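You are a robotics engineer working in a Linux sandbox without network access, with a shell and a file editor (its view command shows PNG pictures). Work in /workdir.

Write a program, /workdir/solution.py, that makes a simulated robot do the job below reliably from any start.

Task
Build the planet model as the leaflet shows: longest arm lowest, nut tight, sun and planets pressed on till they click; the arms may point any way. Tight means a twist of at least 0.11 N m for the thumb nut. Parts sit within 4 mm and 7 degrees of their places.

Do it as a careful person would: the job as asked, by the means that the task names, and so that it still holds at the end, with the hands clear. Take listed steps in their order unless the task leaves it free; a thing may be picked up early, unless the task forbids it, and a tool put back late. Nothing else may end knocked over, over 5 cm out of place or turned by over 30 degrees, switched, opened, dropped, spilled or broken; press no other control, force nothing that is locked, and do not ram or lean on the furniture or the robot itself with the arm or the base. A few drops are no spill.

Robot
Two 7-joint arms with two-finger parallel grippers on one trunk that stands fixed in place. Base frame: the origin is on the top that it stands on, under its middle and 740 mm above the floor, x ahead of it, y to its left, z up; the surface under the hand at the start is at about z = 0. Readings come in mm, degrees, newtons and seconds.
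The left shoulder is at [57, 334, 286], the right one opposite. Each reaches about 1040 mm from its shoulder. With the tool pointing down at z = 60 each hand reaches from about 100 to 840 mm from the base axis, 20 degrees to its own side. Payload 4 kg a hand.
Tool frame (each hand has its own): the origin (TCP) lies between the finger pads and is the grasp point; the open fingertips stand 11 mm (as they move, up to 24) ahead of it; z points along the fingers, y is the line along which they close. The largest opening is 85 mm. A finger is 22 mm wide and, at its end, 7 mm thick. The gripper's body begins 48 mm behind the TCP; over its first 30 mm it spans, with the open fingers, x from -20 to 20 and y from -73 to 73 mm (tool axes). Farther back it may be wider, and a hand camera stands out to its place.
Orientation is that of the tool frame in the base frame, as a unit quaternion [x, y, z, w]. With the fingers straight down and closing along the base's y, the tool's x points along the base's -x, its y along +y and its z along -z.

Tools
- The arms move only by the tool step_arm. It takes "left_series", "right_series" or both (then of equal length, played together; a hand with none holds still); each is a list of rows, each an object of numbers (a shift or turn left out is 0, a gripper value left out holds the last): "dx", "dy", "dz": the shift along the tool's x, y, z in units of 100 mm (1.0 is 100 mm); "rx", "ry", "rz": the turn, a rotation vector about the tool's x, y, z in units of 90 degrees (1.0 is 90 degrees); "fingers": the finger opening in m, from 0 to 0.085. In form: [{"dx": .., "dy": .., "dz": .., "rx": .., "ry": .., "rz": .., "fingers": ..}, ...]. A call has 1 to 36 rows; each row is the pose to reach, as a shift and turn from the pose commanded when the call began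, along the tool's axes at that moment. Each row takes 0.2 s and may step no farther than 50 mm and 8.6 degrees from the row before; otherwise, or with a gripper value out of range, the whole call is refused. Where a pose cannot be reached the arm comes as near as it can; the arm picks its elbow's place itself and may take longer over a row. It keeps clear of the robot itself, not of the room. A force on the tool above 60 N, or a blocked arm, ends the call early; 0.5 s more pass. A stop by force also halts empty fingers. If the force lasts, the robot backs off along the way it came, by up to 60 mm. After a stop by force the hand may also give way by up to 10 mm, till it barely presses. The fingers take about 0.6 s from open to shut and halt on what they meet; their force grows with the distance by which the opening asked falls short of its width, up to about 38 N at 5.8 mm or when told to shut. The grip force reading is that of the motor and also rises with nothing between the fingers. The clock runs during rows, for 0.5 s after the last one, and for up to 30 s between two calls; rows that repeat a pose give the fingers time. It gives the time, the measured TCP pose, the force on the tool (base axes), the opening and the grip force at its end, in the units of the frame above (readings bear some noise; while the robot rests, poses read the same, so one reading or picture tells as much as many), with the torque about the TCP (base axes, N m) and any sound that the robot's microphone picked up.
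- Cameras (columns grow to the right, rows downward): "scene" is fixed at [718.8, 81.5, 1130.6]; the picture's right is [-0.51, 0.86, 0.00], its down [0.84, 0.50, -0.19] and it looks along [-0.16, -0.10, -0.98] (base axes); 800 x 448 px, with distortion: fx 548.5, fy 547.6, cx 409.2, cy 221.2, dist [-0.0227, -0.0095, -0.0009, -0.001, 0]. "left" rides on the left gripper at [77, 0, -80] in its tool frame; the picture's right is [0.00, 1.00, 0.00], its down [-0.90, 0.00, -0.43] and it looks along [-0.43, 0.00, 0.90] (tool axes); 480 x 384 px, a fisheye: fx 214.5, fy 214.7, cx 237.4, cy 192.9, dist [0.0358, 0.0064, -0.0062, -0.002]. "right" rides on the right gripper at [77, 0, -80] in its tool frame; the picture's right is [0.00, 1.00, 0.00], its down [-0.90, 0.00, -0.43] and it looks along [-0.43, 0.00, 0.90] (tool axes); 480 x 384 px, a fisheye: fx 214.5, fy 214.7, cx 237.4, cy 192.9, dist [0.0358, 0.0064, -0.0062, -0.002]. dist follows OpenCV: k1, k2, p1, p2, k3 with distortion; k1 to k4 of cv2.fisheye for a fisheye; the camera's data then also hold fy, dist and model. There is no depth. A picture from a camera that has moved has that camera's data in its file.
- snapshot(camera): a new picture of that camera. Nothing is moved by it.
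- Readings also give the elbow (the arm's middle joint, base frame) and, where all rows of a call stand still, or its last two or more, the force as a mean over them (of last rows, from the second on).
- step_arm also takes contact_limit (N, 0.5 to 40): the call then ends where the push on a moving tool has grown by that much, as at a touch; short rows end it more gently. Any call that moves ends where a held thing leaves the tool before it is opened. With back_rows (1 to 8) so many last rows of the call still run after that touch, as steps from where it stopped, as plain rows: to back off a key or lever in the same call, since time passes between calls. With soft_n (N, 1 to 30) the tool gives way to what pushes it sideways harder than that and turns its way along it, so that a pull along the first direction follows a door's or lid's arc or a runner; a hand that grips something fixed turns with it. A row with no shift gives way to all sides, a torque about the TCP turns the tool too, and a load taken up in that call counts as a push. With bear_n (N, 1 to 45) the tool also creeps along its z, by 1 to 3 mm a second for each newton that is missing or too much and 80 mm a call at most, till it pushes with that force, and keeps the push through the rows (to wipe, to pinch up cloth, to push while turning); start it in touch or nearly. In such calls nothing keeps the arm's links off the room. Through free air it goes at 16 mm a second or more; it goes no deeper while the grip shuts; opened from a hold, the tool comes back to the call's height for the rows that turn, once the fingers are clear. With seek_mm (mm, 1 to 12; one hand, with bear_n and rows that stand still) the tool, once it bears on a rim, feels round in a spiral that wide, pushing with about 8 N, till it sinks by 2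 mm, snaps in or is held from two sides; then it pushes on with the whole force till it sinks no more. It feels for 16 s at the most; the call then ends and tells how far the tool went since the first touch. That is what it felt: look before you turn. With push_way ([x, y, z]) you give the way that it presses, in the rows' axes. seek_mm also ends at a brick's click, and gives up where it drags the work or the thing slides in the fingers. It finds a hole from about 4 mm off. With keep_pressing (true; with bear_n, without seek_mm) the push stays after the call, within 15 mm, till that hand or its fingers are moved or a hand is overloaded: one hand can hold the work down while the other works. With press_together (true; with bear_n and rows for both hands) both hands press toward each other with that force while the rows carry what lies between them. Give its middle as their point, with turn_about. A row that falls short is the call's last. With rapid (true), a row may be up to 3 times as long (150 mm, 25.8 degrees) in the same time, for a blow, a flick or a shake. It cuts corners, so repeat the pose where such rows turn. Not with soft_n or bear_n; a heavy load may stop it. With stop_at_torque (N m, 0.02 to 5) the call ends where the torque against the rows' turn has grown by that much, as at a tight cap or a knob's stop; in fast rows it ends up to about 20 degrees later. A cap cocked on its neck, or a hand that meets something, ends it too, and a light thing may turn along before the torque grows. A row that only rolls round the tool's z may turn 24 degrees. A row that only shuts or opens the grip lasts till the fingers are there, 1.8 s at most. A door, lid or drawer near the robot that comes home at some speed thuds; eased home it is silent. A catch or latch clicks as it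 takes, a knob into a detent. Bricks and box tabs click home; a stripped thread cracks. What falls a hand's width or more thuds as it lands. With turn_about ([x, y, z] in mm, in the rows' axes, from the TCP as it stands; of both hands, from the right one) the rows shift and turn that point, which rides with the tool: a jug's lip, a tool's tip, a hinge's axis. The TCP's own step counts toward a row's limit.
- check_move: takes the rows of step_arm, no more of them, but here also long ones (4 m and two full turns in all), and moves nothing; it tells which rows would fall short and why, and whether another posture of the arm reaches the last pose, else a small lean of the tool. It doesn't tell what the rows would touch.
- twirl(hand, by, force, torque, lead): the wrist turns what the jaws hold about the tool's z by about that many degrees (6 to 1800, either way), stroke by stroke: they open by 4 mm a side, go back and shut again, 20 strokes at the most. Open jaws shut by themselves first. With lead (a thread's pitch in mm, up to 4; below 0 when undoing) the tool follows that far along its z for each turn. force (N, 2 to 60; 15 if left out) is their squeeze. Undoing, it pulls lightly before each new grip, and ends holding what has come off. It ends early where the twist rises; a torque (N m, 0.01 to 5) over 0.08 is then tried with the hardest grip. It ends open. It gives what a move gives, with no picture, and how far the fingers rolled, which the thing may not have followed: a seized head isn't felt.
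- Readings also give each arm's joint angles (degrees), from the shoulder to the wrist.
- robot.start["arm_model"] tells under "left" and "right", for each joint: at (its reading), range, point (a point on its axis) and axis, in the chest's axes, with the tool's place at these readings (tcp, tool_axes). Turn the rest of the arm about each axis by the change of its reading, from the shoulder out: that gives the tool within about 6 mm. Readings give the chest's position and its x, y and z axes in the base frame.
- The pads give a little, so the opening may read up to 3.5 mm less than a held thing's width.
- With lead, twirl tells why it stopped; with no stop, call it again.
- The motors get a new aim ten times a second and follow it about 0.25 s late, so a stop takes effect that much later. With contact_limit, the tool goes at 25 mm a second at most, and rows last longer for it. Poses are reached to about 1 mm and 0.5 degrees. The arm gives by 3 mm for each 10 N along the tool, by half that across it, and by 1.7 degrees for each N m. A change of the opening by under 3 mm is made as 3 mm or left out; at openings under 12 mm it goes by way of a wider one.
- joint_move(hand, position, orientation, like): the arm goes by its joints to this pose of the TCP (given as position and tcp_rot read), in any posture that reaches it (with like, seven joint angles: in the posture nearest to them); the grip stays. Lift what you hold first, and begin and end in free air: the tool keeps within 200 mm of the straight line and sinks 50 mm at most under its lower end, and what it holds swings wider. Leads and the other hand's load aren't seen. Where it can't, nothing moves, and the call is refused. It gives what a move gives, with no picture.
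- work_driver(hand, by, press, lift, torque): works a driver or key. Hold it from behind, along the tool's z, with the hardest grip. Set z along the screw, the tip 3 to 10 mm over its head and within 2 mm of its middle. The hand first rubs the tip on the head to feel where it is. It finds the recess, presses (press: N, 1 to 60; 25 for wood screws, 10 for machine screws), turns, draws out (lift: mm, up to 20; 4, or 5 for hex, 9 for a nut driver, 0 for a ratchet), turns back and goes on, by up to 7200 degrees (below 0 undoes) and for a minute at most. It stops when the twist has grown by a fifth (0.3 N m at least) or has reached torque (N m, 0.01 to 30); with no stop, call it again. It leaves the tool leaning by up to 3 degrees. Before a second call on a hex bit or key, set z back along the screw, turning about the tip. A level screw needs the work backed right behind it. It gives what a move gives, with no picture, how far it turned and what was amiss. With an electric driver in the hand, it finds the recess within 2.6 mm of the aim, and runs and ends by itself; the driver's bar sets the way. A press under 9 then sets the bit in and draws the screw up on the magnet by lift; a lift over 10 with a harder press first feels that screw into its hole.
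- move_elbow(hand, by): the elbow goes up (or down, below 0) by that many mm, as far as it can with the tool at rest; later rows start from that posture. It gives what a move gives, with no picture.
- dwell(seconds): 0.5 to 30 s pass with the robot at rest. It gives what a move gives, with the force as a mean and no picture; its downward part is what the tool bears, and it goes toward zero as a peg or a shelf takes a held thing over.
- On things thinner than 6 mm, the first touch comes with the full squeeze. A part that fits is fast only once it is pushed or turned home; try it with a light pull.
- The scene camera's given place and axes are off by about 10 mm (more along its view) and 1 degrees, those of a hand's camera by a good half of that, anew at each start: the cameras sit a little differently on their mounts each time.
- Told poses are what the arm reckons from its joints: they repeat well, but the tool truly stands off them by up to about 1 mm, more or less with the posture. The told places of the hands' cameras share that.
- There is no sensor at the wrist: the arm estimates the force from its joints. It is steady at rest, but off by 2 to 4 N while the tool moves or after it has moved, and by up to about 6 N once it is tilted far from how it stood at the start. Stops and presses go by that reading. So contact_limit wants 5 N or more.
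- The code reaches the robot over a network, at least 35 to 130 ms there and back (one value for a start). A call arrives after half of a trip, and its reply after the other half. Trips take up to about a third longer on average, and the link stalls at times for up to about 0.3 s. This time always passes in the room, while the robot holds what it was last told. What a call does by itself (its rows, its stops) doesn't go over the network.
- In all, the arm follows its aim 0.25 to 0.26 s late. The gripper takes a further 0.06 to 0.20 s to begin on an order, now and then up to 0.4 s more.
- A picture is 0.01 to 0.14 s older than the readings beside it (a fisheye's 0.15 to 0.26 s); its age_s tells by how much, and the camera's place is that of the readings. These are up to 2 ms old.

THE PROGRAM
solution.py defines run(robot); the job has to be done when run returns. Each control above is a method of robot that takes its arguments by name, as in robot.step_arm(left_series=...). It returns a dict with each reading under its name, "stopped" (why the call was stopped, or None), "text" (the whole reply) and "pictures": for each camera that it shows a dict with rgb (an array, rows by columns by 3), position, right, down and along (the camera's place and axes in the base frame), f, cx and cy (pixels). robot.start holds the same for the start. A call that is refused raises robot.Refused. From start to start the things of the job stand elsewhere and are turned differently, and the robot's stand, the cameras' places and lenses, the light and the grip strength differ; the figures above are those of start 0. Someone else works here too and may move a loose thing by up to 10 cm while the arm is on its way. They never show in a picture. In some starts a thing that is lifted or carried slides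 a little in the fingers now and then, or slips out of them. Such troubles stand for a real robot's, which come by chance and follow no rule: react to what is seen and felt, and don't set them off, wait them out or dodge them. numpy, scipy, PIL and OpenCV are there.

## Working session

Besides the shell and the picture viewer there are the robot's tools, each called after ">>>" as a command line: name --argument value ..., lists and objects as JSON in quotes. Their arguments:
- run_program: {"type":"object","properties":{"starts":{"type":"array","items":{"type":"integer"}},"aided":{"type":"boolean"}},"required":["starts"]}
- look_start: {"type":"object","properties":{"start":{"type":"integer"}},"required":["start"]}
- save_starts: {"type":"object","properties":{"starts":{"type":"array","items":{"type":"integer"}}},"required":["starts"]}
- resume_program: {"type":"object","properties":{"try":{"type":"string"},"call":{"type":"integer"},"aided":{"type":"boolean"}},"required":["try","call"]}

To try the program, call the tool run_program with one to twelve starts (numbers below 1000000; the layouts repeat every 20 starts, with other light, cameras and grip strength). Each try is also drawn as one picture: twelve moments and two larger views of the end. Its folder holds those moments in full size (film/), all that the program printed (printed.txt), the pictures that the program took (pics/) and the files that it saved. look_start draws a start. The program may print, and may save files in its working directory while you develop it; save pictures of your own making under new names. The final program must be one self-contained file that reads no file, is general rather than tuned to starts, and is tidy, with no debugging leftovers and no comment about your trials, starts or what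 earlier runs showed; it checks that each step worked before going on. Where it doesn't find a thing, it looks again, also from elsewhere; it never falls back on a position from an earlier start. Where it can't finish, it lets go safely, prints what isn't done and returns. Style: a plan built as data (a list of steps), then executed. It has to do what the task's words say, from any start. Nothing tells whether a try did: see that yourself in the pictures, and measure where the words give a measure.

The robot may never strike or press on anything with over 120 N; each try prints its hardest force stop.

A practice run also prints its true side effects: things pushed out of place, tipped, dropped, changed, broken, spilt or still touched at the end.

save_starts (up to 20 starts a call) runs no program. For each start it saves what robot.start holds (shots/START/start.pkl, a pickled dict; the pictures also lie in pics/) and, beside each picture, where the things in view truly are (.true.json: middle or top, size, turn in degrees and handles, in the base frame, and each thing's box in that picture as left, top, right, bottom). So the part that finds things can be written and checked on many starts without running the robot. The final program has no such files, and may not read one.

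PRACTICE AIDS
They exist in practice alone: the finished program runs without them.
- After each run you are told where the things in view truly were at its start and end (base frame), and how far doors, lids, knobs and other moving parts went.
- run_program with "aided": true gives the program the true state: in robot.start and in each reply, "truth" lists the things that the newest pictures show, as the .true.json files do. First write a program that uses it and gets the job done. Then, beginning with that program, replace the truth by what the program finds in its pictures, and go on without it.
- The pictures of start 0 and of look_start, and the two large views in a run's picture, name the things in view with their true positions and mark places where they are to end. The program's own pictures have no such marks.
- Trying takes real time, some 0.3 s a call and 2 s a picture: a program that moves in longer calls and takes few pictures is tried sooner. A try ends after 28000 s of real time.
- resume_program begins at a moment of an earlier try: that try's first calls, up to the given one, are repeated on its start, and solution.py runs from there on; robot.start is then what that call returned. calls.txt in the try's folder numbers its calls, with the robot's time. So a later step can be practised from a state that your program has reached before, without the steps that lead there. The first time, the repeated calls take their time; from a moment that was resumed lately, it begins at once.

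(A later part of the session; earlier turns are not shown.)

```bash
cd /workdir/dev; cat p8_skills.py
```

```text
# ---------------------------------------------------------------- finding, taking and turning over parts

OPENING = 16.0
MOST_LEAN = 47.0
GOOD_GRASP = 25.0


Grasp = collections.namedtuple("Grasp", "cost hand pose width")


class NoRoom(Trouble):
    """Other things keep the gripper from a part."""


class Handling(Workshop):
    def loose_parts(self):
        return [part for part in self.parts.values() if not part.mounted and not part.holder]

    def base_filling(self, radius):
        spots = [(x, y) for x, y in itertools.product(range(-80, 81, 8), repeat=2) if math.hypot(x, y) < radius - 5]
        return np.array([[*(self.post + (x, y, DIAL_TOP - 8)), 8.0] for x, y in spots])

    def ground(self, part):
        """A part cannot lie deeper than on the dial, the mat or the table."""
        on_dial = norm((part.pose.p - self.post)[:2]) < DIAL_RADIUS - 8
        lowest = (DIAL_TOP if on_dial else self.room.floor_height(part.pose.p, -8)) + part.half_height
        part.pose = part.pose.shifted(UP * max(0.0, lowest - part.pose.p[2]))

    def search_plan(self, plan, parts):
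        for part in parts:
            part.pose = part.search(plan)
            if part.pose:
                self.ground(part)
                plan.take_out(part)

    def find(self, views, wanted, middle, reach):
        """Search the views for these loose parts, within reach of a point; those not found become unknown."""
        for part in wanted:
            part.last_seen, part.pose = part.pose.p if part.pose else part.last_seen, None
        self.pegs = self.pegs[np.abs(self.room.bench.to_local(self.pegs[:, :3]) - self.room.bench.to_local(middle)).max(1) > reach / 2]
        for arms in (True, False):
            plan = Plan(views, self.room, np.concatenate([self.obstacles(), self.base_filling(DIAL_RADIUS)]), middle, reach)
            self.search_plan(plan, [part for part in wanted if isinstance(part, Arm) == arms])
        pegs = plan.pegs()
        self.pegs = np.concatenate([self.pegs, pegs[np.linalg.norm(pegs[:, :2] - middle[:2], axis=1) < 0.7 * reach]])
        missing = [part for part in wanted if not part.pose]
        if missing and norm(middle - self.post) < reach + DIAL_RADIUS:
            known = np.concatenate([self.obstacles(), self.base_filling(HUB_RADIUS + 5)])
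            self.search_plan(Plan(views, self.room, known, self.post, 2 * DIAL_RADIUS, self.post), missing)

    def take_stock(self):
        """Calibrate both cameras, look over the whole table and find every part."""
        views = self.find_room()
        for hand in self.hands:
            views += self.calibrate(hand) + self.survey(hand)
        self.room = Room(views, self.post, self.room.columns)
        self.find(views, self.loose_parts(), self.post, 1400)

    def is_gone(self, views, part):
        others = self.obstacles(without=[part])
        colour, seen = part.colour([view.without(others) for view in views], part.pose)
        return seen > 0.5 and colour < 0.2

    def review(self, views, part, middle, reach=170.0):
        """Find a part anew, and with it any neighbour that is no longer where it was."""
        moved = [other for other in self.loose_parts()
                 if other is part or not other.pose or norm(other.pose.p - middle) < reach and self.is_gone(views, other)]
        self.find(views, moved, middle, reach)

    def search_for(self, part):
        """Look for a lost part round where it was, and then all over the table and from all sides under the model."""
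        if part.last_seen is not None:
            views = [view for aside in (-70, 70) for view in self.look_at(at_height(part.last_seen, 0), 300, aside=aside)]
            self.review(views, part, part.last_seen, 260)
        for distance, rows in ((290, 5), (220, 8)):
            if not part.pose:
                views = [view for hand in self.hands for view in self.survey(hand, distance, rows)]
                views += [view for angle in range(distance, distance + 360, 90) for view in self.look_at(self.post + 70 * heading(angle), distance)]
                self.review(views, part, self.post, 1400)
        if not part.pose:
            part.not_at.clear()
            raise Trouble(f"{part.name} is nowhere to be seen")

    def locate(self, part):
        """Measure from close by how a loose part lies; returns the views."""
        for _ in range(4):
            if not part.pose:
                self.search_for(part)
            before, grasp = part.pose, self.choose_grasp(part, rough=True)
            hands, yaw = ([grasp.hand], yaw_of(grasp.pose.R)) if grasp else (None, None)
            views = [view for aside in (-50, 50) for view in self.look_at(before.p, 165, hands, yaw, aside) or self.look_at(before.p, 165)]
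            self.review(views, part, before.p)
            if part.pose and norm(part.pose.p - before.p) < 25:
                if isinstance(part, Ball):
                    self.orient_ball(part, views, before)
                return views
            part.not_at.append(before.p)
        raise Trouble(f"{part.name} is not where it seemed to be")

    def orient_ball(self, ball, views, before):
        """A socket that does not show from above points downward: as it did before, or straight down."""
        others = self.obstacles(without=[ball])
        socket = ball.find_socket([view.without(others) for view in views], ball.pose.p)
        if socket is not None:
            ball.pose = Pose(ball.pose.p, turn_onto(-UP, socket))
        elif not isinstance(ball, RingedBall):
            axis = before.R[:, 2] if before.R[2, 2] < 0.93 else UP
            ball.pose = Pose(ball.pose.p, turn_onto(UP, unit(at_height(axis, max(axis[2], 0.45)))))

    def pin_of(self, part):
        """The top of the pin or post that a part goes on."""
        arm = self.parts.get(f"{part.name} arm")
        return arm.pose.to_world(arm.pin) if arm else at_height(self.post, POST_TOP)

    def reach_over(self, hand, point):
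        """The room that an arm has with its tool pointing down at a point."""
        return self.arm_room(hand, Pose(point + UP * 25, tool_axes(self.outward(hand, point))))

    def choose_grasp(self, part, rough=False, ignoring=()):
        """The best way to take a part that the gripper has room for, or None."""
        others, everything = self.obstacles(without=[part, *ignoring]), self.obstacles(without=ignoring)
        handicap = {hand: 6 * rank + 50 * (self.reach_over(hand, self.pin_of(part)) < 7)
                    for rank, hand in enumerate(self.nearer_hands(part.pose.p))}
        best, chosen = np.inf, None
        for cost, pose, width in sorted(part.grips(), key=lambda grip: grip[0]):
            if cost >= best or rough and best < GOOD_GRASP:
                break
            cost += 25 * sum(turned(pose.R, poor.R) < 25 and norm((pose.p - poor.p)[:2]) < 12 for poor in part.poor_grips)
            tight = pose.shifted(UP * 3 * rough)
            if cost >= best or min(self.gripper_room(tight, width, others), self.gripper_room(tight, width + OPENING, everything)) < 0:
                continue
            cost += 3 * max(0, 6 - self.gripper_room(pose.shifted(UP * 6), width + OPENING, others))
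            for hand in self.hands:
                total = cost + handicap[hand] + (turned(pose.R, hand.pose.R) if norm(hand.pose.p - pose.p) < 200 else 180) / 30
                if total < best:
                    slack = min(self.arm_room(hand, backed(pose, by)) for by in (0, 45, 145))
                    total += max(0, 25 - slack) / 3
                    if slack > 2 and total < best and min(self.gripper_room(backed(pose, by), width + OPENING, everything) for by in (15, 30, 45)) > 0:
                        best, chosen = total, Grasp(total, hand, pose, width)
        return chosen

    def pick(self, part):
        views = self.locate(part)
        grasp = self.choose_grasp(part)
        if not grasp:
            self.pegs = self.pegs[np.linalg.norm(self.pegs[:, :3] - part.pose.p, axis=1) > 60]
            grasp = self.choose_grasp(part)
        if not grasp:
            raise NoRoom(f"there is no room to take {part.name}")
        _, hand, pose, width = grasp
        part.poor_grips.append(pose)
        self.travel(hand, backed(pose, 45), width + OPENING)
        view, planned = hand.look(), part.pose
        if self.is_gone([view], part):
            part.last_seen, part.pose, part.poor_grips = planned.p, None, []
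            raise Trouble(f"{part.name} has been moved")
        others = self.obstacles(without=[part])
        part.pose = part.fit_once([seen.without(others) for seen in views + [view]], planned, (2.5, 1.5))[0]
        pose = pose.shifted(at_height(part.pose.p - planned.p, 0))
        if isinstance(part, Ball) and angle_between(part.pose.R[:, 2], UP) < 5:
            part.pose = Pose(part.pose.p)
        hand.move(backed(pose, 22))
        touched = hand.feel(pose, 7)["stopped"]
        if touched and norm(hand.pose.p - pose.p) > 2.5:
            hand.move(backed(pose, 45))
            raise Trouble(f"the fingers met something beside {part.name}")
        hand.settle(backed(hand.pose, 0.7) if touched else pose, 0.7)
        hand.fingers(0)
        if not width - 3.8 < hand.gap < width + 1.8:
            held = hand.gap
            hand.fingers(width + OPENING)
            hand.move(backed(pose, 45))
            part.not_at += [part.pose.p] * (held < 9)
            raise Trouble(f"the fingers shut to {held:.0f} mm instead of holding {part.name}")
        part.holder, part.width, part.grip = hand, hand.gap, hand.pose.inverse() @ part.pose
        part.grip.p[1] *= isinstance(part, Arm) and width == BAR_WIDTH
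        part.taken, part.stood_upright = part.grip.p, part.pose.R[2, 2] > 0.985
        part.not_at.clear()
        self.lift(hand)
        part.poor_grips.clear()

    def lift(self, hand, by=45.0):
        """Straight up if that is free, else back along the fingers."""
        ways = [[hand.pose.shifted(UP * by)], [hand.pose.shifted(UP * 2), backed(hand.pose, by).shifted(UP * 2)]]
        hand.move(*next((way for way in ways if self.is_free(hand, way, hand.gap)), ways[1]))
        self.check_hold(hand)

    def check_hold(self, hand):
        for part in self.held_by(hand):
            if hand.gap < part.width - 3.0:
                part.last_seen, part.pose, part.holder = hand.pose.p, None, None
                raise Trouble(f"{part.name} slipped out of the fingers")

    def let_go(self, part, resting, opening=OPENING):
        """Open a little so that the part comes to rest between the fingers, then further, and draw back."""
        hand = part.holder
        part.pose, part.holder = resting, None
        hand.fingers(max(part.width + 4, 12), 4)
        hand.fingers(part.width + opening)
        self.lift(hand)

    def showing_poses(self, ball):
        """Poses in which the hands face each other, with a held ball before the free hand's camera."""
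        holder, viewer = ball.holder, self.other(ball.holder)
        side, obstacles = np.sign(holder.links.column[1]), self.obstacles()
        for y, x, height in itertools.product((0, -80, 80), (450, 510, 390, 570), (250, 310, 370)):
            frame = Pose((x, y, height), turn([0, 25, 0]))
            looking, axes = frame @ Pose((0, side * 60, 0), tool_axes(side * 90, 90)), frame.R @ tool_axes(-side * 90, 80)
            showing = Pose(looking.to_world([62, 0, -15 + 2 * max(0, ball.radius - 12)]) - axes @ ball.grip.p, axes)
            if (all(self.arm_room(hand, pose, False) > 8 and self.room_at(hand, pose, obstacles, gap) > 15
                    for hand, pose, gap in ((holder, showing, None), (viewer, looking, 85), (viewer, backed(looking, 110), 85)))
                    and self.way_to(holder, showing) and self.way_to(viewer, backed(looking, 110), 85, False)):
                return showing, looking
        raise Trouble(f"there is no room to look under {ball.name}")

    def inspect_socket(self, ball):
        """Show a held ball to the other hand's camera, to see which way its socket points."""
        holder, viewer = ball.holder, self.other(ball.holder)
        showing, looking = self.showing_poses(ball)
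        self.travel(holder, showing)
        ball.fit_in_hand(holder.look())
        self.travel(viewer, backed(looking, 110), 85, mind_other=False)
        viewer.move(looking)
        view = viewer.look()
        viewer.move(backed(looking, 110))
        self.check_hold(holder)
        socket = ball.find_socket([view], ball.middle_from_below(view, (holder.pose @ ball.grip).p))
        if socket is None:
            axis = ball.grip.R[:, 2]
            ball.grip, ball.stood_upright = Pose(ball.grip.p, turn_onto(UP, unit(at_height(axis + [1e-3, 0, 0], max(axis[2], 0.0))))), False
        elif angle_between(socket @ holder.pose.R, -ball.grip.R[:, 2]) > ball.socket_doubt or not ball.stood_upright:
            ball.grip, ball.stood_upright = Pose(ball.grip.p, turn_onto(-UP, socket @ holder.pose.R)), False

    def righted(self, part):
        """The tool's axes and height that leave a held part on the mat as nearly upright as the fingers allow."""
        axis = part.grip.R[:, 2] * (np.sign(-part.grip.R[2, 2]) if isinstance(part, Ring) else 1)
        righting = rotvec_of(turn_onto(axis, -UP))
        may_fall = 3.5 if norm(righting) > 45 or not isinstance(part, Ball) else -0.4
        for share in np.linspace(min(1, 50 / (norm(righting) + 1e-6)), 0, 20):
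            R = POINTING_DOWN @ turn(share * righting)
            balls = part.filling(Pose(np.zeros(3), R) @ part.grip)
            lowest_part, lowest_finger = (balls[:, 2] - balls[:, 3]).min(), (box_points(gripper_boxes(part.width + 4)) @ R.T)[..., 2].min()
            if lowest_part - lowest_finger < may_fall:
                break
        height = BOARD_TOP - min(lowest_part + 0.3, lowest_finger - 0.6)
        return R, height, height + lowest_part - BOARD_TOP

    def roomy_spots(self, hand):
        """Spots of the mat, first those that are free all round, handy for both hands and near this one."""
        spots = plan_grid(self.room.bench, 35 - self.room.board[:2], self.room.board[:2] - 35, 35, BOARD_TOP).reshape(-1, 3)
        obstacles = self.obstacles()
        apart = np.linalg.norm(spots[:, None, :2] - obstacles[:, :2], axis=-1)
        roomy = np.minimum.reduce([apart.min(1) * 3, apart[:, obstacles[:, 2] > 20].min(1), self.room.wall_distance(spots) - 40,
                                   np.linalg.norm(spots - self.post, axis=1) - DIAL_RADIUS])
        awkward = sum((np.abs(np.linalg.norm(spots - either.links.column, axis=1) - 510) - 130).clip(0) for either in self.hands)
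        merit = roomy.clip(max=110) - awkward / 5 - np.linalg.norm(spots - hand.pose.p, axis=1) / 25
        return spots[np.argsort(-merit - 999 * (roomy > 30))][:50]

    def regrasp_cost(self, part, pose):
        """How good the next grasp of a held part would be if it lay at this pose."""
        held = part.holder
        part.holder, part.pose = None, pose
        grasp = self.choose_grasp(part)
        part.holder = held
        return grasp.cost if grasp else 999.0

    def set_down(self, part):
        """Put a held part on the mat, more upright than it was, where it can be taken better."""
        hand, obstacles = part.holder, self.obstacles()
        R, height, fall = self.righted(part)
        choices = []
        for spot, yaw in itertools.product(self.roomy_spots(hand), (0, 180, 90, -90, 45, -45, 135, -135)):
            axes = turn(UP * (self.outward(hand, spot) + yaw)) @ R
            pose = Pose(at_height(spot - axes @ part.grip.p, height), axes)
            if (sum(spot is choice[1] for choice in choices) < 3 and self.arm_room(hand, pose) > 8
                    and self.room_at(hand, pose.shifted(UP * 6), obstacles, part.width + OPENING) > 4
                    and self.can_stay(hand, pose.shifted(UP * 30), room=15) and self.way_to(hand, pose.shifted(UP * 15))):
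                choices.append((self.regrasp_cost(part, (pose @ part.grip).shifted(-UP * fall)), spot, pose))
                if choices[-1][0] < GOOD_GRASP + 3 * len(choices) or len(choices) > 20:
                    break
        if not choices:
            raise Trouble(f"there is no room to put {part.name} down")
        pose = min(choices, key=lambda choice: choice[0])[2]
        self.travel(hand, pose.shifted(UP * 15))
        hand.move(pose.shifted(UP * 5))
        hand.feel(pose, 6, 1.5)
        self.let_go(part, (hand.pose @ part.grip).shifted(-UP * fall))
```

```bash
cd /workdir/dev; cat p9_build.py | head -250
```

```text
# ---------------------------------------------------------------- building the model

NUT_TORQUE = 0.3
PRESSES = (9, 13, 17, 21, 25, 29, 34, 39, 45)
PIN_SAG = 0.025  # mm that a pin gives way under the lightest press, for each mm from the post
TIPPING_MOMENT = 1400.0  # N mm about the dial's rim that the base bears unheld


class Builder(Handling):
    def mounted_arms(self):
        return [part for part in self.parts.values() if isinstance(part, Arm) and part.mounted]

    def measure_post(self, views):
        """Take the post's place from the dial's rings; if the base has been moved, find it anew."""
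        if not views:
            raise Trouble("there is no room to look at the base")
        views = [view.without(np.concatenate([self.obstacles()] + [part.filling(view.tool @ part.grip) for part in self.held_by(view.hand)]))
                 for view in views]
        middle, quality = fit_dial(views, self.post)
        if quality < 0.4:
            rough = find_dial(views)
            middle, quality = fit_dial(views, self.post if rough is None else rough)
        if quality < 0.4:
            raise Trouble("the dial's rings are not to be seen")
        shift, self.post = at_height(middle - self.post, 0), at_height(middle, 0)
        for part in self.parts.values():
            if part.mounted:
                part.pose = part.pose.shifted(shift)
        return norm(shift)

    def measure_arms(self):
        """Find which way each mounted arm points now."""
        views = [view for aside in (-60, 60) for view in self.look_at(self.post + UP * PIN_TOP, 220, aside=aside)]
        self.measure_post(views)
        for arm in self.mounted_arms():
            hub = at_height(self.post, arm.seat)
            bar = sum(arm.bar_scores(view.tones, hub + UP * 2.5) for view in views)
            angle = np.argmax(bar * (1.5 - np.abs(wrap(np.arange(360) - bearing(arm.pose.R[:, 0]))) / 180))
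            self.point_arm(arm, angle)

    def riders(self, arm):
        """An arm, and its planet if that is on."""
        return [part for part in (arm, self.parts[arm.name.split()[0]]) if part.mounted]

    def overhang(self, arm):
        """Balls that fill a mounted arm beyond its hub, and its planet."""
        balls = np.concatenate([part.filling() for part in self.riders(arm)])
        return balls[np.linalg.norm(balls[:, :2] - self.post[:2], axis=1) > HUB_RADIUS]

    def place_of(self, part, angle=0.0):
        """Where a part belongs on the model; an arm points at this angle."""
        if isinstance(part, Ball):
            return Pose(self.pin_of(part) + UP * part.rise)
        return Pose(at_height(self.post, part.seat), turn(UP * angle))

    def point_arm(self, arm, angle):
        for part in self.riders(arm):
            part.pose = self.place_of(part, angle)

    def swings(self, arm, grasp):
        """For each way round, the least turn (if any) that takes an arm out of a grasp's way, as the pushing finger's poses."""
        riders, now = self.riders(arm), bearing(arm.pose.R[:, 0])
        others, balls = self.obstacles(without=riders), self.overhang(arm)
        loose = np.concatenate([part.filling() for part in self.loose_parts() if part.pose])
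        girth, height = (riders[-1].radius, riders[-1].pose.p[2] - 3) if len(riders) > 1 else (3.0, PIN_TOP - 11)

        def filling(angle):
            return np.column_stack([self.place_of(arm, angle).to_world(arm.pose.to_local(balls[:, :3])), balls[:, 3]])

        def finger(angle, sense, away, yaw):
            frame = self.place_of(arm, angle)
            return Pose(at_height(frame.to_world([arm.reach, -sense * (girth + 7 + away), 0]), height + tip_reach(0)), tool_axes(angle + yaw))

        least = min(self.load_room(filling(now), loose) - 0.5, 1)
        for sense in (1, -1):
            angles = [now]
            while len(angles) < 40 and self.load_room(filling(angles[-1]), loose) > least:
                if len(angles) > 3 and self.leaves_room(filling(angles[-3]), grasp):
                    for hand, yaw in itertools.product(self.nearer_hands(arm.pose.to_world(arm.pin)), (0, 180)):
                        poses = [finger(now, sense, 9, yaw)] + [finger(angle, sense, 0, yaw) for angle in angles]
                        if (all(self.gripper_room(pose, 0, others) > 0 and self.arm_room(hand, pose) > 4 for pose in poses)
                                and self.can_stay(hand, poses[0].shifted(UP * 45), 0, 2)):
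                            yield hand, poses, angles[-1]
                    break
                angles.append(angles[-1] + sense * 4)

    def leaves_room(self, balls, grasp):
        return min(self.gripper_room(backed(grasp.pose, by), grasp.width + OPENING, balls) for by in (8, 25, 45, 90)) > 2.5

    def push_aside(self, arm, grasp):
        for hand, poses, angle in sorted(self.swings(arm, grasp), key=lambda swing: len(swing[1]))[:1]:
            self.travel(hand, poses[0].shifted(UP * 45), 0)
            if not hand.feel(poses[0], 7)["stopped"]:
                hand.play(poses[1:37], contact_limit=15)
                self.point_arm(arm, angle)
                hand.move(hand.pose.shifted(3 * unit(poses[-2].p - poses[-1].p)))
            hand.move(hand.pose.shifted(UP * 45))
            self.measure_arms()

    def make_room(self, part):
        """Push aside the mounted arms that keep the gripper from a part, the nearest ones first."""
        self.measure_arms()
        arms = sorted(self.mounted_arms(), key=lambda arm: np.linalg.norm(self.overhang(arm)[:, :2] - part.pose.p[:2], axis=1).min())
        for count in range(1, len(arms) + 1):
            grasp = self.choose_grasp(part, ignoring=[rider for arm in arms[:count] for rider in self.riders(arm)])
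            if grasp:
                for arm in arms[:count]:
                    if not self.leaves_room(self.overhang(arm), grasp):
                        self.push_aside(arm, grasp)
                return

    def take_for(self, part, choose_goal):
        """Take a part so that it can go to its place, turning it over on the mat if need be; returns its pose there."""
        for attempt in range(6):
            try:
                if not part.holder:
                    self.pick(part)
            except NoRoom:
                self.make_room(part)
                self.pick(part)
            if isinstance(part, Ball):
                self.inspect_socket(part)
            well_held = isinstance(part, Ball) or part.fit_in_hand(part.holder.look()) > 0.35 or attempt > 1
            goal = well_held and choose_goal(part)
            if goal:
                return goal
            self.set_down(part)
        raise Trouble(f"{part.name} could not be turned the right way up")

    def best_goal(self, part, goals, above):
        """Of (merit, pose) for a held part, the best pose at which the hand has room too; or None."""
        hand, obstacles, best, chosen = part.holder, self.obstacles(), -np.inf, None
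        obstacles = obstacles[(obstacles[:, 2] < POST_TOP - 12) | (not isinstance(part, Arm))]
        for merit, goal in sorted(goals, key=lambda entry: -entry[0]):
            pose = goal @ part.grip.inverse()
            if merit > best and angle_between(pose.R[:, 2], -UP) < MOST_LEAN:
                poses = [pose.shifted(UP * height) for height in np.linspace(0, above, 4)]
                room = min(self.gripper_room(each, part.width + 10, obstacles) for each in poses)
                slack = min(self.arm_room(hand, each) for each in poses[::3]) if room > 0 else 0
                merit -= 3 * max(0, 6 - room) + max(0, 25 - slack) / 2
                if slack > 4 and merit > best:
                    best, chosen = merit, goal
        return chosen

    def upright_goals(self, part, middle, camera_to=None):
        """A round part at this place, turned every way; the camera may be wanted on one side."""
        flip = POINTING_DOWN if isinstance(part, Ring) and part.grip.R[2, 2] > 0 else np.eye(3)
        goals = [Pose(middle, turn(UP * yaw) @ flip) for yaw in range(0, 360, 10)]
        wanted = self.outward(part.holder, middle) if camera_to is None else camera_to
        return [(-abs(wrap(yaw_of(goal.R @ part.grip.R.T) - wanted)) / 12, goal) for goal in goals]

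    def arm_goal(self, arm):
        """The arm on the post, pointing where it is least in the way of what is still to be done."""
        loose = np.concatenate([part.filling() for part in self.loose_parts() if part.pose] + [[[0, 0, 0, 0]]])
        pins = np.array([other.pose.to_world(other.pin) for other in self.mounted_arms()] + [np.zeros(3)])
        obstacles, goals = self.obstacles(), []
        for angle in range(0, 360, 4):
            goal = self.place_of(arm, angle)
            balls, pin = arm.filling(goal), goal.to_world(arm.pin)
            bar = balls[np.linalg.norm(balls[:, :2] - self.post[:2], axis=1) > HUB_RADIUS + 12]
            clear = [(np.linalg.norm(bar[:, None, :2] - loose[:, :2], axis=-1) - loose[:, 3]).min(),
                     self.room.wall_distance(bar[:, :3]).min() - 15, np.linalg.norm(pins - pin, axis=1).min() - 10]
            if self.load_room(bar, obstacles) > 1 and min(clear) > 5:
                worse, better = sorted(self.reach_over(hand, pin) for hand in self.hands)
                goals.append((min(*clear, 65) + sum(np.minimum(clear, 90)) / 10 + 4 * min(better, 15) + 8 * (worse > 8), goal))
        return self.best_goal(arm, goals, POST_TOP + 10 - arm.seat)

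    def ring_goal(self, ring):
        return self.best_goal(ring, self.upright_goals(ring, at_height(self.post, NUT_SEAT + THREAD_LENGTH)), 25)

    def thread_on(self, part, goal):
        """Lower a held part over the post to this pose."""
        hand = part.holder

        def at(height):
            return Pose(at_height(self.post, height), goal.R) @ part.grip.inverse()

        over = POST_TOP + part.half_height
        self.travel(hand, at(over + 10))
        for _ in range(3):
            view, before = hand.look(), hand.pose @ part.grip
            self.check_hold(hand)
            part.fit_in_hand(view)
            if self.measure_post([view]) < 4 and norm((hand.pose @ part.grip).p - before.p) < 4:
                break
            self.travel(hand, at(over + 10))
        hand.settle(at(over + 2))
        hand.feel(at(goal.p[2] - 2.5), 7)
        if (hand.pose @ part.grip).p[2] > over - 3:
            hand.bear_down(6, seek_mm=4)
        for _ in range(3):
            height = (hand.pose @ part.grip).p[2]
            if goal.p[2] + 4 < height < over - 2:
                hand.feel(hand.pose.shifted(UP * (goal.p[2] - 2.5 - height)), 9)
        self.check_hold(hand)
        height = (hand.pose @ part.grip).p[2]
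        hand.ease_off()
        if height > (goal.p[2] + 6 if isinstance(part, Arm) else over - 6):
            hand.move(hand.pose.shifted(UP * (over + 10 - height)))
            self.set_down(part)
            raise Trouble(f"{part.name} caught on the post, {height - goal.p[2]:.0f} mm above its place")

    def confirm(self, part, hand=None):
        """See that a part is at its place on the model, first from where this hand stands."""
        for attempt in range(0 if hand else 1, 4):
            if attempt == 2:
                self.measure_arms()
            views = self.look_at(part.pose.p, 190, aside=(60, -40, -110)[attempt - 1]) if attempt else [hand.look()]
            above = [other.filling() for other in self.parts.values() if other.mounted and other.pose.p[2] > part.pose.p[2] + 5]
            if views and part.shows_at([view.without(np.concatenate(above + [np.zeros((1, 4))])) for view in views], part.pose):
                return
        part.last_seen, part.pose, part.mounted, part.clicked = part.pose.p, None, False, False
        raise Trouble(f"{part.name} is not to be seen at its place")

    def is_on(self, part):
        """Whether a part is on the model already; one that was lost right over its place may have dropped there."""
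        if not part.pose and not part.holder and part.last_seen is not None and norm((part.last_seen - self.pin_of(part))[:2]) < 80:
            part.pose, part.mounted = self.place_of(part), True
        if part.mounted:
            with reported():
                self.measure_arms()
                self.confirm(part)
        return part.mounted

    def stack(self, part):
        """Put an arm or a ring on the post. The collar slides down the last of the way; the nut rests on the thread."""
        if not self.is_on(part):
            goal = self.take_for(part, self.arm_goal if isinstance(part, Arm) else self.ring_goal)
            hand = part.holder
            self.thread_on(part, goal)
            part.mounted = True
            self.let_go(part, self.place_of(part, bearing(goal.R[:, 0])), 10)
            self.confirm(part, hand)

    def tighten(self, nut):
        hand = self.nearer_hands(self.post)[0]
        gap = 2 * nut.radius + OPENING
        pose = Pose(nut.pose.p + UP * (tip_reach(2 * nut.radius) - 2), tool_axes(self.outward(hand, self.post)))
        self.travel(hand, backed(pose, 40), gap)
        self.measure_post([hand.look()])
        pose = Pose(at_height(self.post, pose.p[2]), pose.R)
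        hand.move(backed(pose, 20))
        hand.feel(pose, 7)
        hand.settle(pose)
        for _ in range(12):
            reply = hand.call("twirl", hand=hand.side, by=720, force=20, torque=NUT_TORQUE, lead=THREAD_PITCH)
            tight = "rose to the torque" in (reply["stopped"] or "")
            if tight and reply["fingers rolled"] < 45 or reply["stopped"] and not tight:
                break
```

```bash
cd /workdir/dev; cat p9_build.py | tail -n +251; cat devhelp.py build.sh sub.py
```

```text
        self.lift(hand)
        if not tight:
            raise Trouble(f"the nut did not come tight: {reply['stopped']}")
        nut.pose = Pose(at_height(self.post, NUT_SEAT))
        self.measure_arms()

    def ball_goal(self, ball):
        """A ball goes on only if it was taken standing on its socket; so that socket's direction is known exactly."""
        top = self.pin_of(ball)
        inward = bearing(self.post - top) if ball.name != "sun" else None
        return ball.stood_upright and self.best_goal(ball, self.upright_goals(ball, top + UP * ball.rise, inward), 25)

    def measure_pin(self, ball, views):
        """The top of the pin under a held ball, or None where it is not seen near its last place."""
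        arm, play = self.parts.get(f"{ball.name} arm"), 2.0
        if not arm:
            self.measure_post(views)
            return self.pin_of(ball)
        with contextlib.suppress(Trouble):
            self.measure_post(views)
            play = 0.15 + 0.008 * arm.pin[2]
        top, others = self.pin_of(ball), self.obstacles(without=[arm])
        others = others[others[:, 2] > arm.seat + 12]
        views = [view.without(np.concatenate([others, ball.filling(view.tool @ ball.grip)])) for view in views]
        seen, quality = fit_pose(views, arm.pin_outline, Pose(top, arm.pose.R), (play, 3, 0.3, 0.5, 0.5, 1), (8, 5, 3, 1.5), arm.pose.R)
        return seen.p if quality > 0.4 and norm(seen.p - top) < 7 else None

    def aim_ball(self, ball, goal):
        """Hold a ball over its pin and measure both; returns the pin's top."""
        hand = ball.holder
        over = (goal @ ball.grip.inverse()).shifted(UP * (ball.pin_depth + 16))
        beside = [over.shifted(at_height(over.R @ [-40, side * 55, 0], height)) for height in (0, 20, 40) for side in (1, -1)]
        views = []
        for pose in [pose for pose in beside if self.can_stay(hand, pose)]:
            if len(views) < 2 and self.way_to(hand, pose):
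                self.travel(hand, pose)
                views.append(hand.look())
        self.travel(hand, over)
        views.append(hand.look())
        self.check_hold(hand)
        ball.fit_in_hand(views[-1])
        top = self.measure_pin(ball, views)
        if top is None:
            self.measure_arms()
            raise Trouble(f"the pin for {ball.name} is not where it was")
        return top

    def press_till_click(self, ball, hand, least, most):
        """Press harder and harder, as long as the hand sinks no more than the bending of the model explains."""
        start = hand.pose.p[2]
        for force in sorted(set(np.clip(PRESSES, least, most).tolist())):
            if "snap" not in hand.sounds and hand.pose.p[2] > start - 4 - 0.5 * force:
                hand.bear_down(force, soft_n=3)
        hand.ease_off()
        ball.clicked = "snap" in hand.sounds

    def bearable(self, ball):
        """The push on a ball's pin that does not yet tip the base."""
        return TIPPING_MOMENT / max(norm((self.pin_of(ball) - self.post)[:2]) - DIAL_RADIUS, 1.0)

    def find_pin(self, ball, home, sag):
        """Lower a held ball from just above its pin, feeling round if need be; tells whether the pin went into the socket."""
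        hand = ball.holder

        def left_to_go():
            return 0.0 if "snap" in hand.sounds else hand.pose.p[2] + sag - home.p[2]

        if not hand.feel(home.shifted(-UP * (7 + sag)), 6, 1.5)["stopped"]:
            return False
        if "snap" not in hand.sounds:
            hand.bear_down(PRESSES[0], soft_n=3)
        if left_to_go() > 0.43 * ball.pin_depth:
            hand.bear_down(PRESSES[0], seek_mm=3)
        return -6 < left_to_go() < 0.6 * ball.pin_depth and norm((hand.pose.p - home.p)[:2]) < 8

    def seat(self, ball):
        """Set a ball's socket on its pin, and press as hard as the grip and the base allow."""
        goal = self.take_for(ball, self.ball_goal)
        hand, sag = ball.holder, PIN_SAG * norm((goal.p - self.post)[:2])
        seated = Pose(self.aim_ball(ball, goal) + UP * ball.rise, goal.R)
        home = seated @ ball.grip.inverse()
        hand.settle(home.shifted(UP * (ball.pin_depth + 2)), 0.35)
        hand.sounds, ball.stood_upright = "", False
        on_pin = self.find_pin(ball, home, sag)
        if on_pin:
            self.press_till_click(ball, hand, PRESSES[1], min(self.bearable(ball), 39 if ball.name == "sun" else 25))
        hand.ease_off()
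        self.check_hold(hand)
        if "snap" not in hand.sounds:
            on_pin = on_pin and hand.pose.p[2] > home.p[2] - sag - 6
            hand.feel(Pose(at_height(hand.pose.p, home.p[2] + 1), home.R), 20, 1.5)
            if not on_pin:
                hand.move(hand.pose.shifted(UP * (ball.pin_depth + 16)))
                self.set_down(ball)
                self.measure_arms()
                raise Trouble(f"{ball.name} did not find its pin")
        ball.mounted, ball.clicked = True, "snap" in hand.sounds
        self.let_go(ball, Pose(at_height((hand.pose @ ball.grip).p, seated.p[2])), 10)
        self.confirm(ball, hand)

    def pressing_pose(self, hand, ball):
        """Where the shut fingers touch the top of a mounted ball, or None."""
        top, others = ball.pose.p + UP * (ball.body + tip_reach(0)), self.obstacles(without=[ball])
        poses = (Pose(top, tool_axes(self.outward(hand, top) + yaw)) for yaw in (0, 45, -45, 90, -90, 135, -135))
        return next((pose for pose in poses if self.gripper_room(pose.shifted(-UP * 6), 0, others) > 0
                     and min(self.arm_room(hand, pose.shifted(UP * by)) for by in (-8, 45)) > 4), None)

    def choose_hold(self, ball):
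        """A hand and a pose that hold the post while the other hand has room to press a ball."""
        obstacles, away = self.obstacles(), bearing(self.post - ball.pose.p)
        beside = obstacles[np.linalg.norm(obstacles[:, :2] - self.post[:2], axis=1) > 1]
        for swing, lean, hand in itertools.product((0, 30, -30, 60, -60, 90, -90), (-20, 20, -30, 30), self.nearer_hands(self.post - ball.pose.p)):
            axes = tool_axes(away + swing + 180 * (lean > 0), lean)
            pose = backed(Pose(at_height(self.post, NUT_SEAT + 8.5 + 11 * abs(axes[2, 0])), axes), tip_reach(8))
            if self.gripper_room(pose, 8, beside) > 0 and all(self.can_stay(hand, backed(pose, by), 8 + OPENING, 0) for by in (0, 20, 45)):
                with self.parked_at(hand, pose):
                    if self.pressing_pose(self.other(hand), ball):
                        return hand, pose
        raise Trouble("there is no room to hold the base")

    @contextlib.contextmanager
    def holding_post(self, hand, pose):
        planned = self.post
        self.measure_post(self.look_at(self.post + UP * PIN_TOP, 200, [hand], yaw_of(pose.R)))
        pose = pose.shifted(self.post - planned)
        self.travel(hand, backed(pose, 20), 8 + OPENING)
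        hand.feel(pose, 7)
        hand.settle(pose)
        try:
            hand.fingers(0)
            with self.parked_at(hand, hand.pose):
                yield
        finally:
            hand.fingers(8 + OPENING)
            hand.move(backed(pose, 45))

    def push(self, ball, hand):
        touching = self.pressing_pose(hand, ball)
        if not touching:
            raise Trouble(f"there is no room to press {ball.name}")
        self.travel(hand, touching.shifted(UP * 20), 0)
        hand.sounds = ""
        hand.settle(touching.shifted(UP * 4))
        if hand.feel(touching.shifted(-UP * 12), 6, 1.5)["stopped"]:
            self.press_till_click(ball, hand, 13, 45)
        self.lift(hand)

    def press_home(self, ball):
        """Push a ball that sits loosely on its pin with the shut fingers; far out, the other hand holds the model."""
        if self.bearable(ball) > max(PRESSES):
            self.push(ball, min(self.hands, key=lambda hand: (not self.pressing_pose(hand, ball), norm(hand.pose.p - ball.pose.p))))
        else:
            holder, pose = self.choose_hold(ball)
            with self.holding_post(holder, pose):
                self.push(ball, self.other(holder))
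                self.park(self.other(holder))

    def press_on(self, ball):
        if not self.is_on(ball):
            self.seat(ball)
        if not ball.clicked:
            self.press_home(ball)
            self.confirm(ball)
        if not ball.clicked:
            raise Trouble(f"{ball.name} did not click")

    def recover(self):
        """After trouble: notice what has been lost, and take the hands up out of the way."""
        for hand in self.hands:
            with reported():
                hand.call("dwell", seconds=1.0)
                hand.ease_off()
                self.check_hold(hand)
            with reported():
                if self.room and hand.pose.p[2] < CARRY_HEIGHT - 20:
                    self.lift(hand, min(CARRY_HEIGHT - hand.pose.p[2], 110))
                hand.straighten()

    def clear_hands(self):
        """Put down whatever is still held, and take both hands away from the model."""
        for hand in self.parked:
            with reported():
                for part in self.held_by(hand):
                    self.set_down(part)
        for hand in self.parked:
            with reported():
                self.park(hand)


@contextlib.contextmanager
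def reported():
    try:
        yield
    except Trouble as trouble:
        print(f"  {trouble}")


# ---------------------------------------------------------------- the plan

PLANETS = ("Mercury", "Venus", "Earth", "Mars", "Jupiter", "Saturn", "Uranus", "Neptune")
PLAN = ([("find the base and the parts", Builder.take_stock, ())]
        + [(f"put the {name} arm on the post", Builder.stack, (f"{name} arm",)) for name in reversed(PLANETS)]
        + [("put the collar on the post", Builder.stack, ("collar",)),
           ("put the nut on the post", Builder.stack, ("nut",)),
           ("tighten the nut", Builder.tighten, ("nut",))]
        + [(f"press {name} on", Builder.press_on, (name,)) for name in PLANETS]
        + [("press the sun on", Builder.press_on, ("sun",))])
TRIES = 8


def carry_out(builder, action, names):
    for attempt in range(TRIES):
        with reported():
            action(builder, *(builder.parts[name] for name in names))
            return True
        builder.recover()
        if attempt % 2:
            builder.clear_hands()
    return False


def run(robot):
    builder, steps = Builder(robot), list(PLAN)
    while steps and carry_out(builder, *steps[0][1:]):
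        print("done:", steps.pop(0)[0])
    builder.clear_hands()
    for words, _, _ in steps:
        print("NOT done:", words)

import pickle, time, os, sys, traceback, json
np.set_printoptions(suppress=True,linewidth=250,precision=2)
def say(r):
    return [l[:100] for l in r['text'].split('\n') if not l.startswith(('left_','right_','chest','t:','truth')) and 'joints allow' not in l]
def st(H,r=None):
    return f"p={H.pose.p} F={H.read('ft_force')} gap={H.gap} {say(r) if r else ''}"
CAP=3300
LOG=open('log.txt','w',buffering=1);DEV={'n':0,'t':0,'tag':'','calls':0,'keys':set(),'truth':{}}
def log(*a): print(f"{DEV['t']:.0f}",*a,file=LOG)
_call=Hand.call
def call(self,control,**k):
    DEV['calls']+=1
    if DEV['t']-DEV.get('t0',0)>CAP: raise TimeoutError('cap')
    r=_call(self,control,**k);DEV['t']=r.get('t',DEV['t']);DEV['reply']=r
    if set(r)-DEV['keys']: log('    keys',{k:str(r[k])[:60] for k in set(r)-DEV['keys'] if DEV['calls']>1});DEV['keys']|=set(r)
    for t in r.get('truth') or []:
        n=t['name']
        if 'arm' in n: n={236:'Neptune',212:'Uranus',181:'Saturn',147:'Jupiter',123:'Mars',104:'Earth',85:'Venus',67:'Mercury'}.get(round(t['size'][0]),'?')+' arm'
        elif 'ball' in n: n=n.split()[1].capitalize()
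        elif 'collar' in n: n='collar'
        DEV['truth'][n]=t
    if control not in('snapshot','dwell'):
        log('      #%d'%DEV['calls'],self.side[0],control[:5],{a[:7]:(len(b) if isinstance(b,list) else b) for a,b in k.items() if a!='hand'},st(self,r),self.read('joint angles').round().astype(int),'dr%.0f'%self.elbow_drift(),DEV.get('b') and DEV['b'].room and 'wall%.0f'%DEV['b'].room.wall_distance(self.read('elbow')))
    if ('bear_n' in k or k.get('contact_limit')==6) and r.get('truth') and DEV.get('part'):
        T=DEV['truth'];n=DEV['part']
        log('       truth',*[(m[-8:],T[m]['centre'],T[m]['tilt'],T[m]['yaw']) for m in ('planet model base',n,n+' arm') if m in T])
    return r
Hand.call=call
_init=View.__init__
def init(self,hand,picture):
    _init(self,hand,picture);self.n=DEV['n'];DEV['n']+=1
    pic=dict(picture);pic.update(rgb=cv2.imencode('.png',np.asarray(picture['rgb']))[1],side=hand.side,tcp=hand.pose.p,quat=hand.read('tcp_rot'),gap=hand.gap,truth=DEV.get('reply',{}).get('truth'),mount=hand.mount_error,offset=hand.offset,mat=hand.mat_tone,tag=DEV['tag'])
    b=DEV.get('b')
    if b: pic['parts']={n:(p.pose and (p.pose.p,p.pose.R),p.holder and p.holder.side,p.grip and (p.grip.p,p.grip.R),p.mounted) for n,p in b.parts.items()};pic['post']=b.post
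    pickle.dump(pic,open(f'v{self.n:03d}.pkl','wb'));log('     view',self.n)
View.__init__=init
def brief(x):
    if isinstance(x,Pose): return f"<{x.p.round(1)} tilt{angle_between(x.R[:,2],UP):.0f}@{bearing(x.R[:,2]):.0f} x@{bearing(x.R[:,0]):.0f}>"
    if isinstance(x,Part): return x.name
    if isinstance(x,Hand): return x.side
    if isinstance(x,View): return 'v%d'%x.n
    if isinstance(x,(list,tuple)): return '['+' '.join(map(brief,x[:5]))+']'
    if isinstance(x,(float,np.floating)): return '%.2f'%x
    if callable(x): return ''
    return str(x)
def tru(p):
    t=DEV['truth'].get(p.name)
    if not t: return ''
    c=np.array(t['centre'])
    if isinstance(p,Arm): c=c-(t['size'][0]/2-25)*heading(t['yaw'])-UP*(t['size'][2]/2-4.5)
    return f"true{c.round(1)} tilt{t['tilt']} yaw{t['yaw']}"
def traced(cls,name,after=None,tag=False):
    f=getattr(cls,name)
    def g(self,*a,**k):
        t0=time.process_time()
        if tag: DEV['tag']=name+' '+' '.join(brief(x) for x in a[:1]);log(' >',DEV['tag'])
        r=f(self,*a,**k)
        log('  =',name,brief(self) if isinstance(self,Part) else '',*[brief(x) for x in a[:2] if not isinstance(x,(Plan,np.ndarray))],'->',brief(r),after(self,*a) if after else '',f'({time.process_time()-t0:.1f}s)')
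        return r
    setattr(cls,name,g)
traced(Handling,'locate',lambda s,p:brief(p.pose)+tru(p),True)
traced(Handling,'choose_grasp');traced(Handling,'search_for',None,True)
traced(Handling,'pick',lambda s,p:brief(p.grip)+str(p.width),True)
traced(Handling,'inspect_socket',lambda s,p:brief(p.grip),True);traced(Handling,'set_down',lambda s,p:brief(p.pose),True)
traced(Part,'fit_in_hand',lambda s,v:brief(s.grip));traced(Ball,'find_socket')
traced(Builder,'measure_post',lambda s,v:brief(s.post));traced(Builder,'measure_arms',lambda s:[round(bearing(a.pose.R[:,0])) for a in s.mounted_arms()],True)
traced(Builder,'best_goal');traced(Builder,'thread_on',None,True);traced(Builder,'confirm',lambda s,p,*h:tru(p),True);traced(Builder,'press_home',None,True);traced(Builder,'choose_hold');traced(Builder,'measure_pin');traced(Builder,'make_room',None,True);traced(Builder,'is_on')
traced(Builder,'aim_ball',None,True)
for cls in (Part,Ring,Arm): traced(cls,'shows_at')
_fit_pose=fit_pose
def fit_pose(*a,**k):
    r=_fit_pose(*a,**k)
    if sys._getframe(1).f_code.co_name in('shows_at','measure_pin'): log('      quality %.2f'%r[1],brief(r[0]))
    return r
_search=Part.search
def search(self,plan):
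    notes=[];f=self.fit
    def fit(v,p):
        r=f(v,p);notes.append('%.2f'%r[1]);return r
    c=self.candidates
    def cand(plan):
        r=c(plan);notes.append('scores '+' '.join('%.2f'%x[0] for x in r[:3])+' q');return r
    self.fit,self.candidates=fit,cand
    try: r=_search(self,plan)
    finally: del self.fit,self.candidates
    log('   search',self.name,*notes,brief(r));return r
Part.search=search
def save_state(b,name):
    robot=b.robot;b.robot=None
    for h in b.hands: h.robot=None
    class P(pickle.Pickler):
        def persistent_id(s,o): return o.__name__ if isinstance(o,type) and globals().get(o.__name__) is o and o.__module__==__name__ else None
    with open(name,'wb') as f: P(f).dump(b)
    b.robot=robot
    for h in b.hands: h.robot=robot
def load_state(robot,name):
    class U(pickle.Unpickler):
        def persistent_load(s,n): return globals()[n]
    b=U(open(name,'rb')).load();b.robot=robot;fresh=model_parts()
    for h in b.hands: h.offset=getattr(h,'offset',np.zeros(3));h.robot=robot;h.aim=getattr(h,'aim',h.pose);h.sounds=''
    for n,p in b.parts.items():
        p.clicked=getattr(p,'clicked',p.mounted)
        for k,v in vars(fresh[n]).items():
            if k not in('pose','last_seen','holder','grip','width','taken','stood_upright','mounted','clicked','not_at','poor_grips'): setattr(p,k,v)
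    if not hasattr(b,'parked'):
        b.parked={}
        for h in b.hands: h.links.limits[4:6]=(-120,120),(6,117);h.links.hand_length=309.5
        b.choose_parking()
    return b
_carry=carry_out
def carry_out(b,action,names):
    DEV['b']=b;DEV['part']=names and names[0];k=[i for i,s in enumerate(PLAN) if s[1].__name__==action.__name__ and s[2]==names][0]-1
    save_state(b,f'state{k}.pkl');log('STEP',k,PLAN[k+1][0],'after call',DEV['calls']+DEV.get('c0',0))
    return _carry(b,action,names)
_print=print
def print(*a,**k):
    if 'file' not in k: log('PRINT',*a);a=(f"{DEV['t']:.0f}",)+a
    if 'file' in k or a[1]!='done:': _print(*a,**k)
_run=run
def run(robot):
    try:
        if robot.start.get('t',0)>5: resume(robot)
        else: _run(robot)
    except TimeoutError: print('CAPPED')
    except BaseException:
        log(traceback.format_exc());raise
    print('end',DEV['calls'],'calls',DEV['n'],'views')
def resume(robot):
    DEV['t0']=robot.start['t']
    d,k,last=json.load(open('/workdir/dev/resume.json'));b=load_state(robot,f'/workdir/runs/{d}/state{k}.pkl')
    for words,action,names in PLAN[k+1:last+2]:
        if not carry_out(b,action,names): print('not done',words);break
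#!/bin/bash
cd /workdir; cat $(ls dev/p[0-9]*_*.py | sort -V) dev/devhelp.py dev/$1 > solution.py; python3 -m py_compile solution.py
def sub(f,*pairs):
    f='/workdir/dev/'+f;s=open(f).read()
    for a,b in pairs:
        assert s.count(a)==1,(f,a,s.count(a))
        s=s.replace(a,b)
    open(f,'w').write(s)
def between(f,a,b,new):
    f='/workdir/dev/'+f;s=open(f).read();assert s.count(a)==1,(f,a,s.count(a));i=s.index(a);j=s.index(b,i+1) if b else len(s)
    open(f,'w').write(s[:i]+new+s[j:])
```

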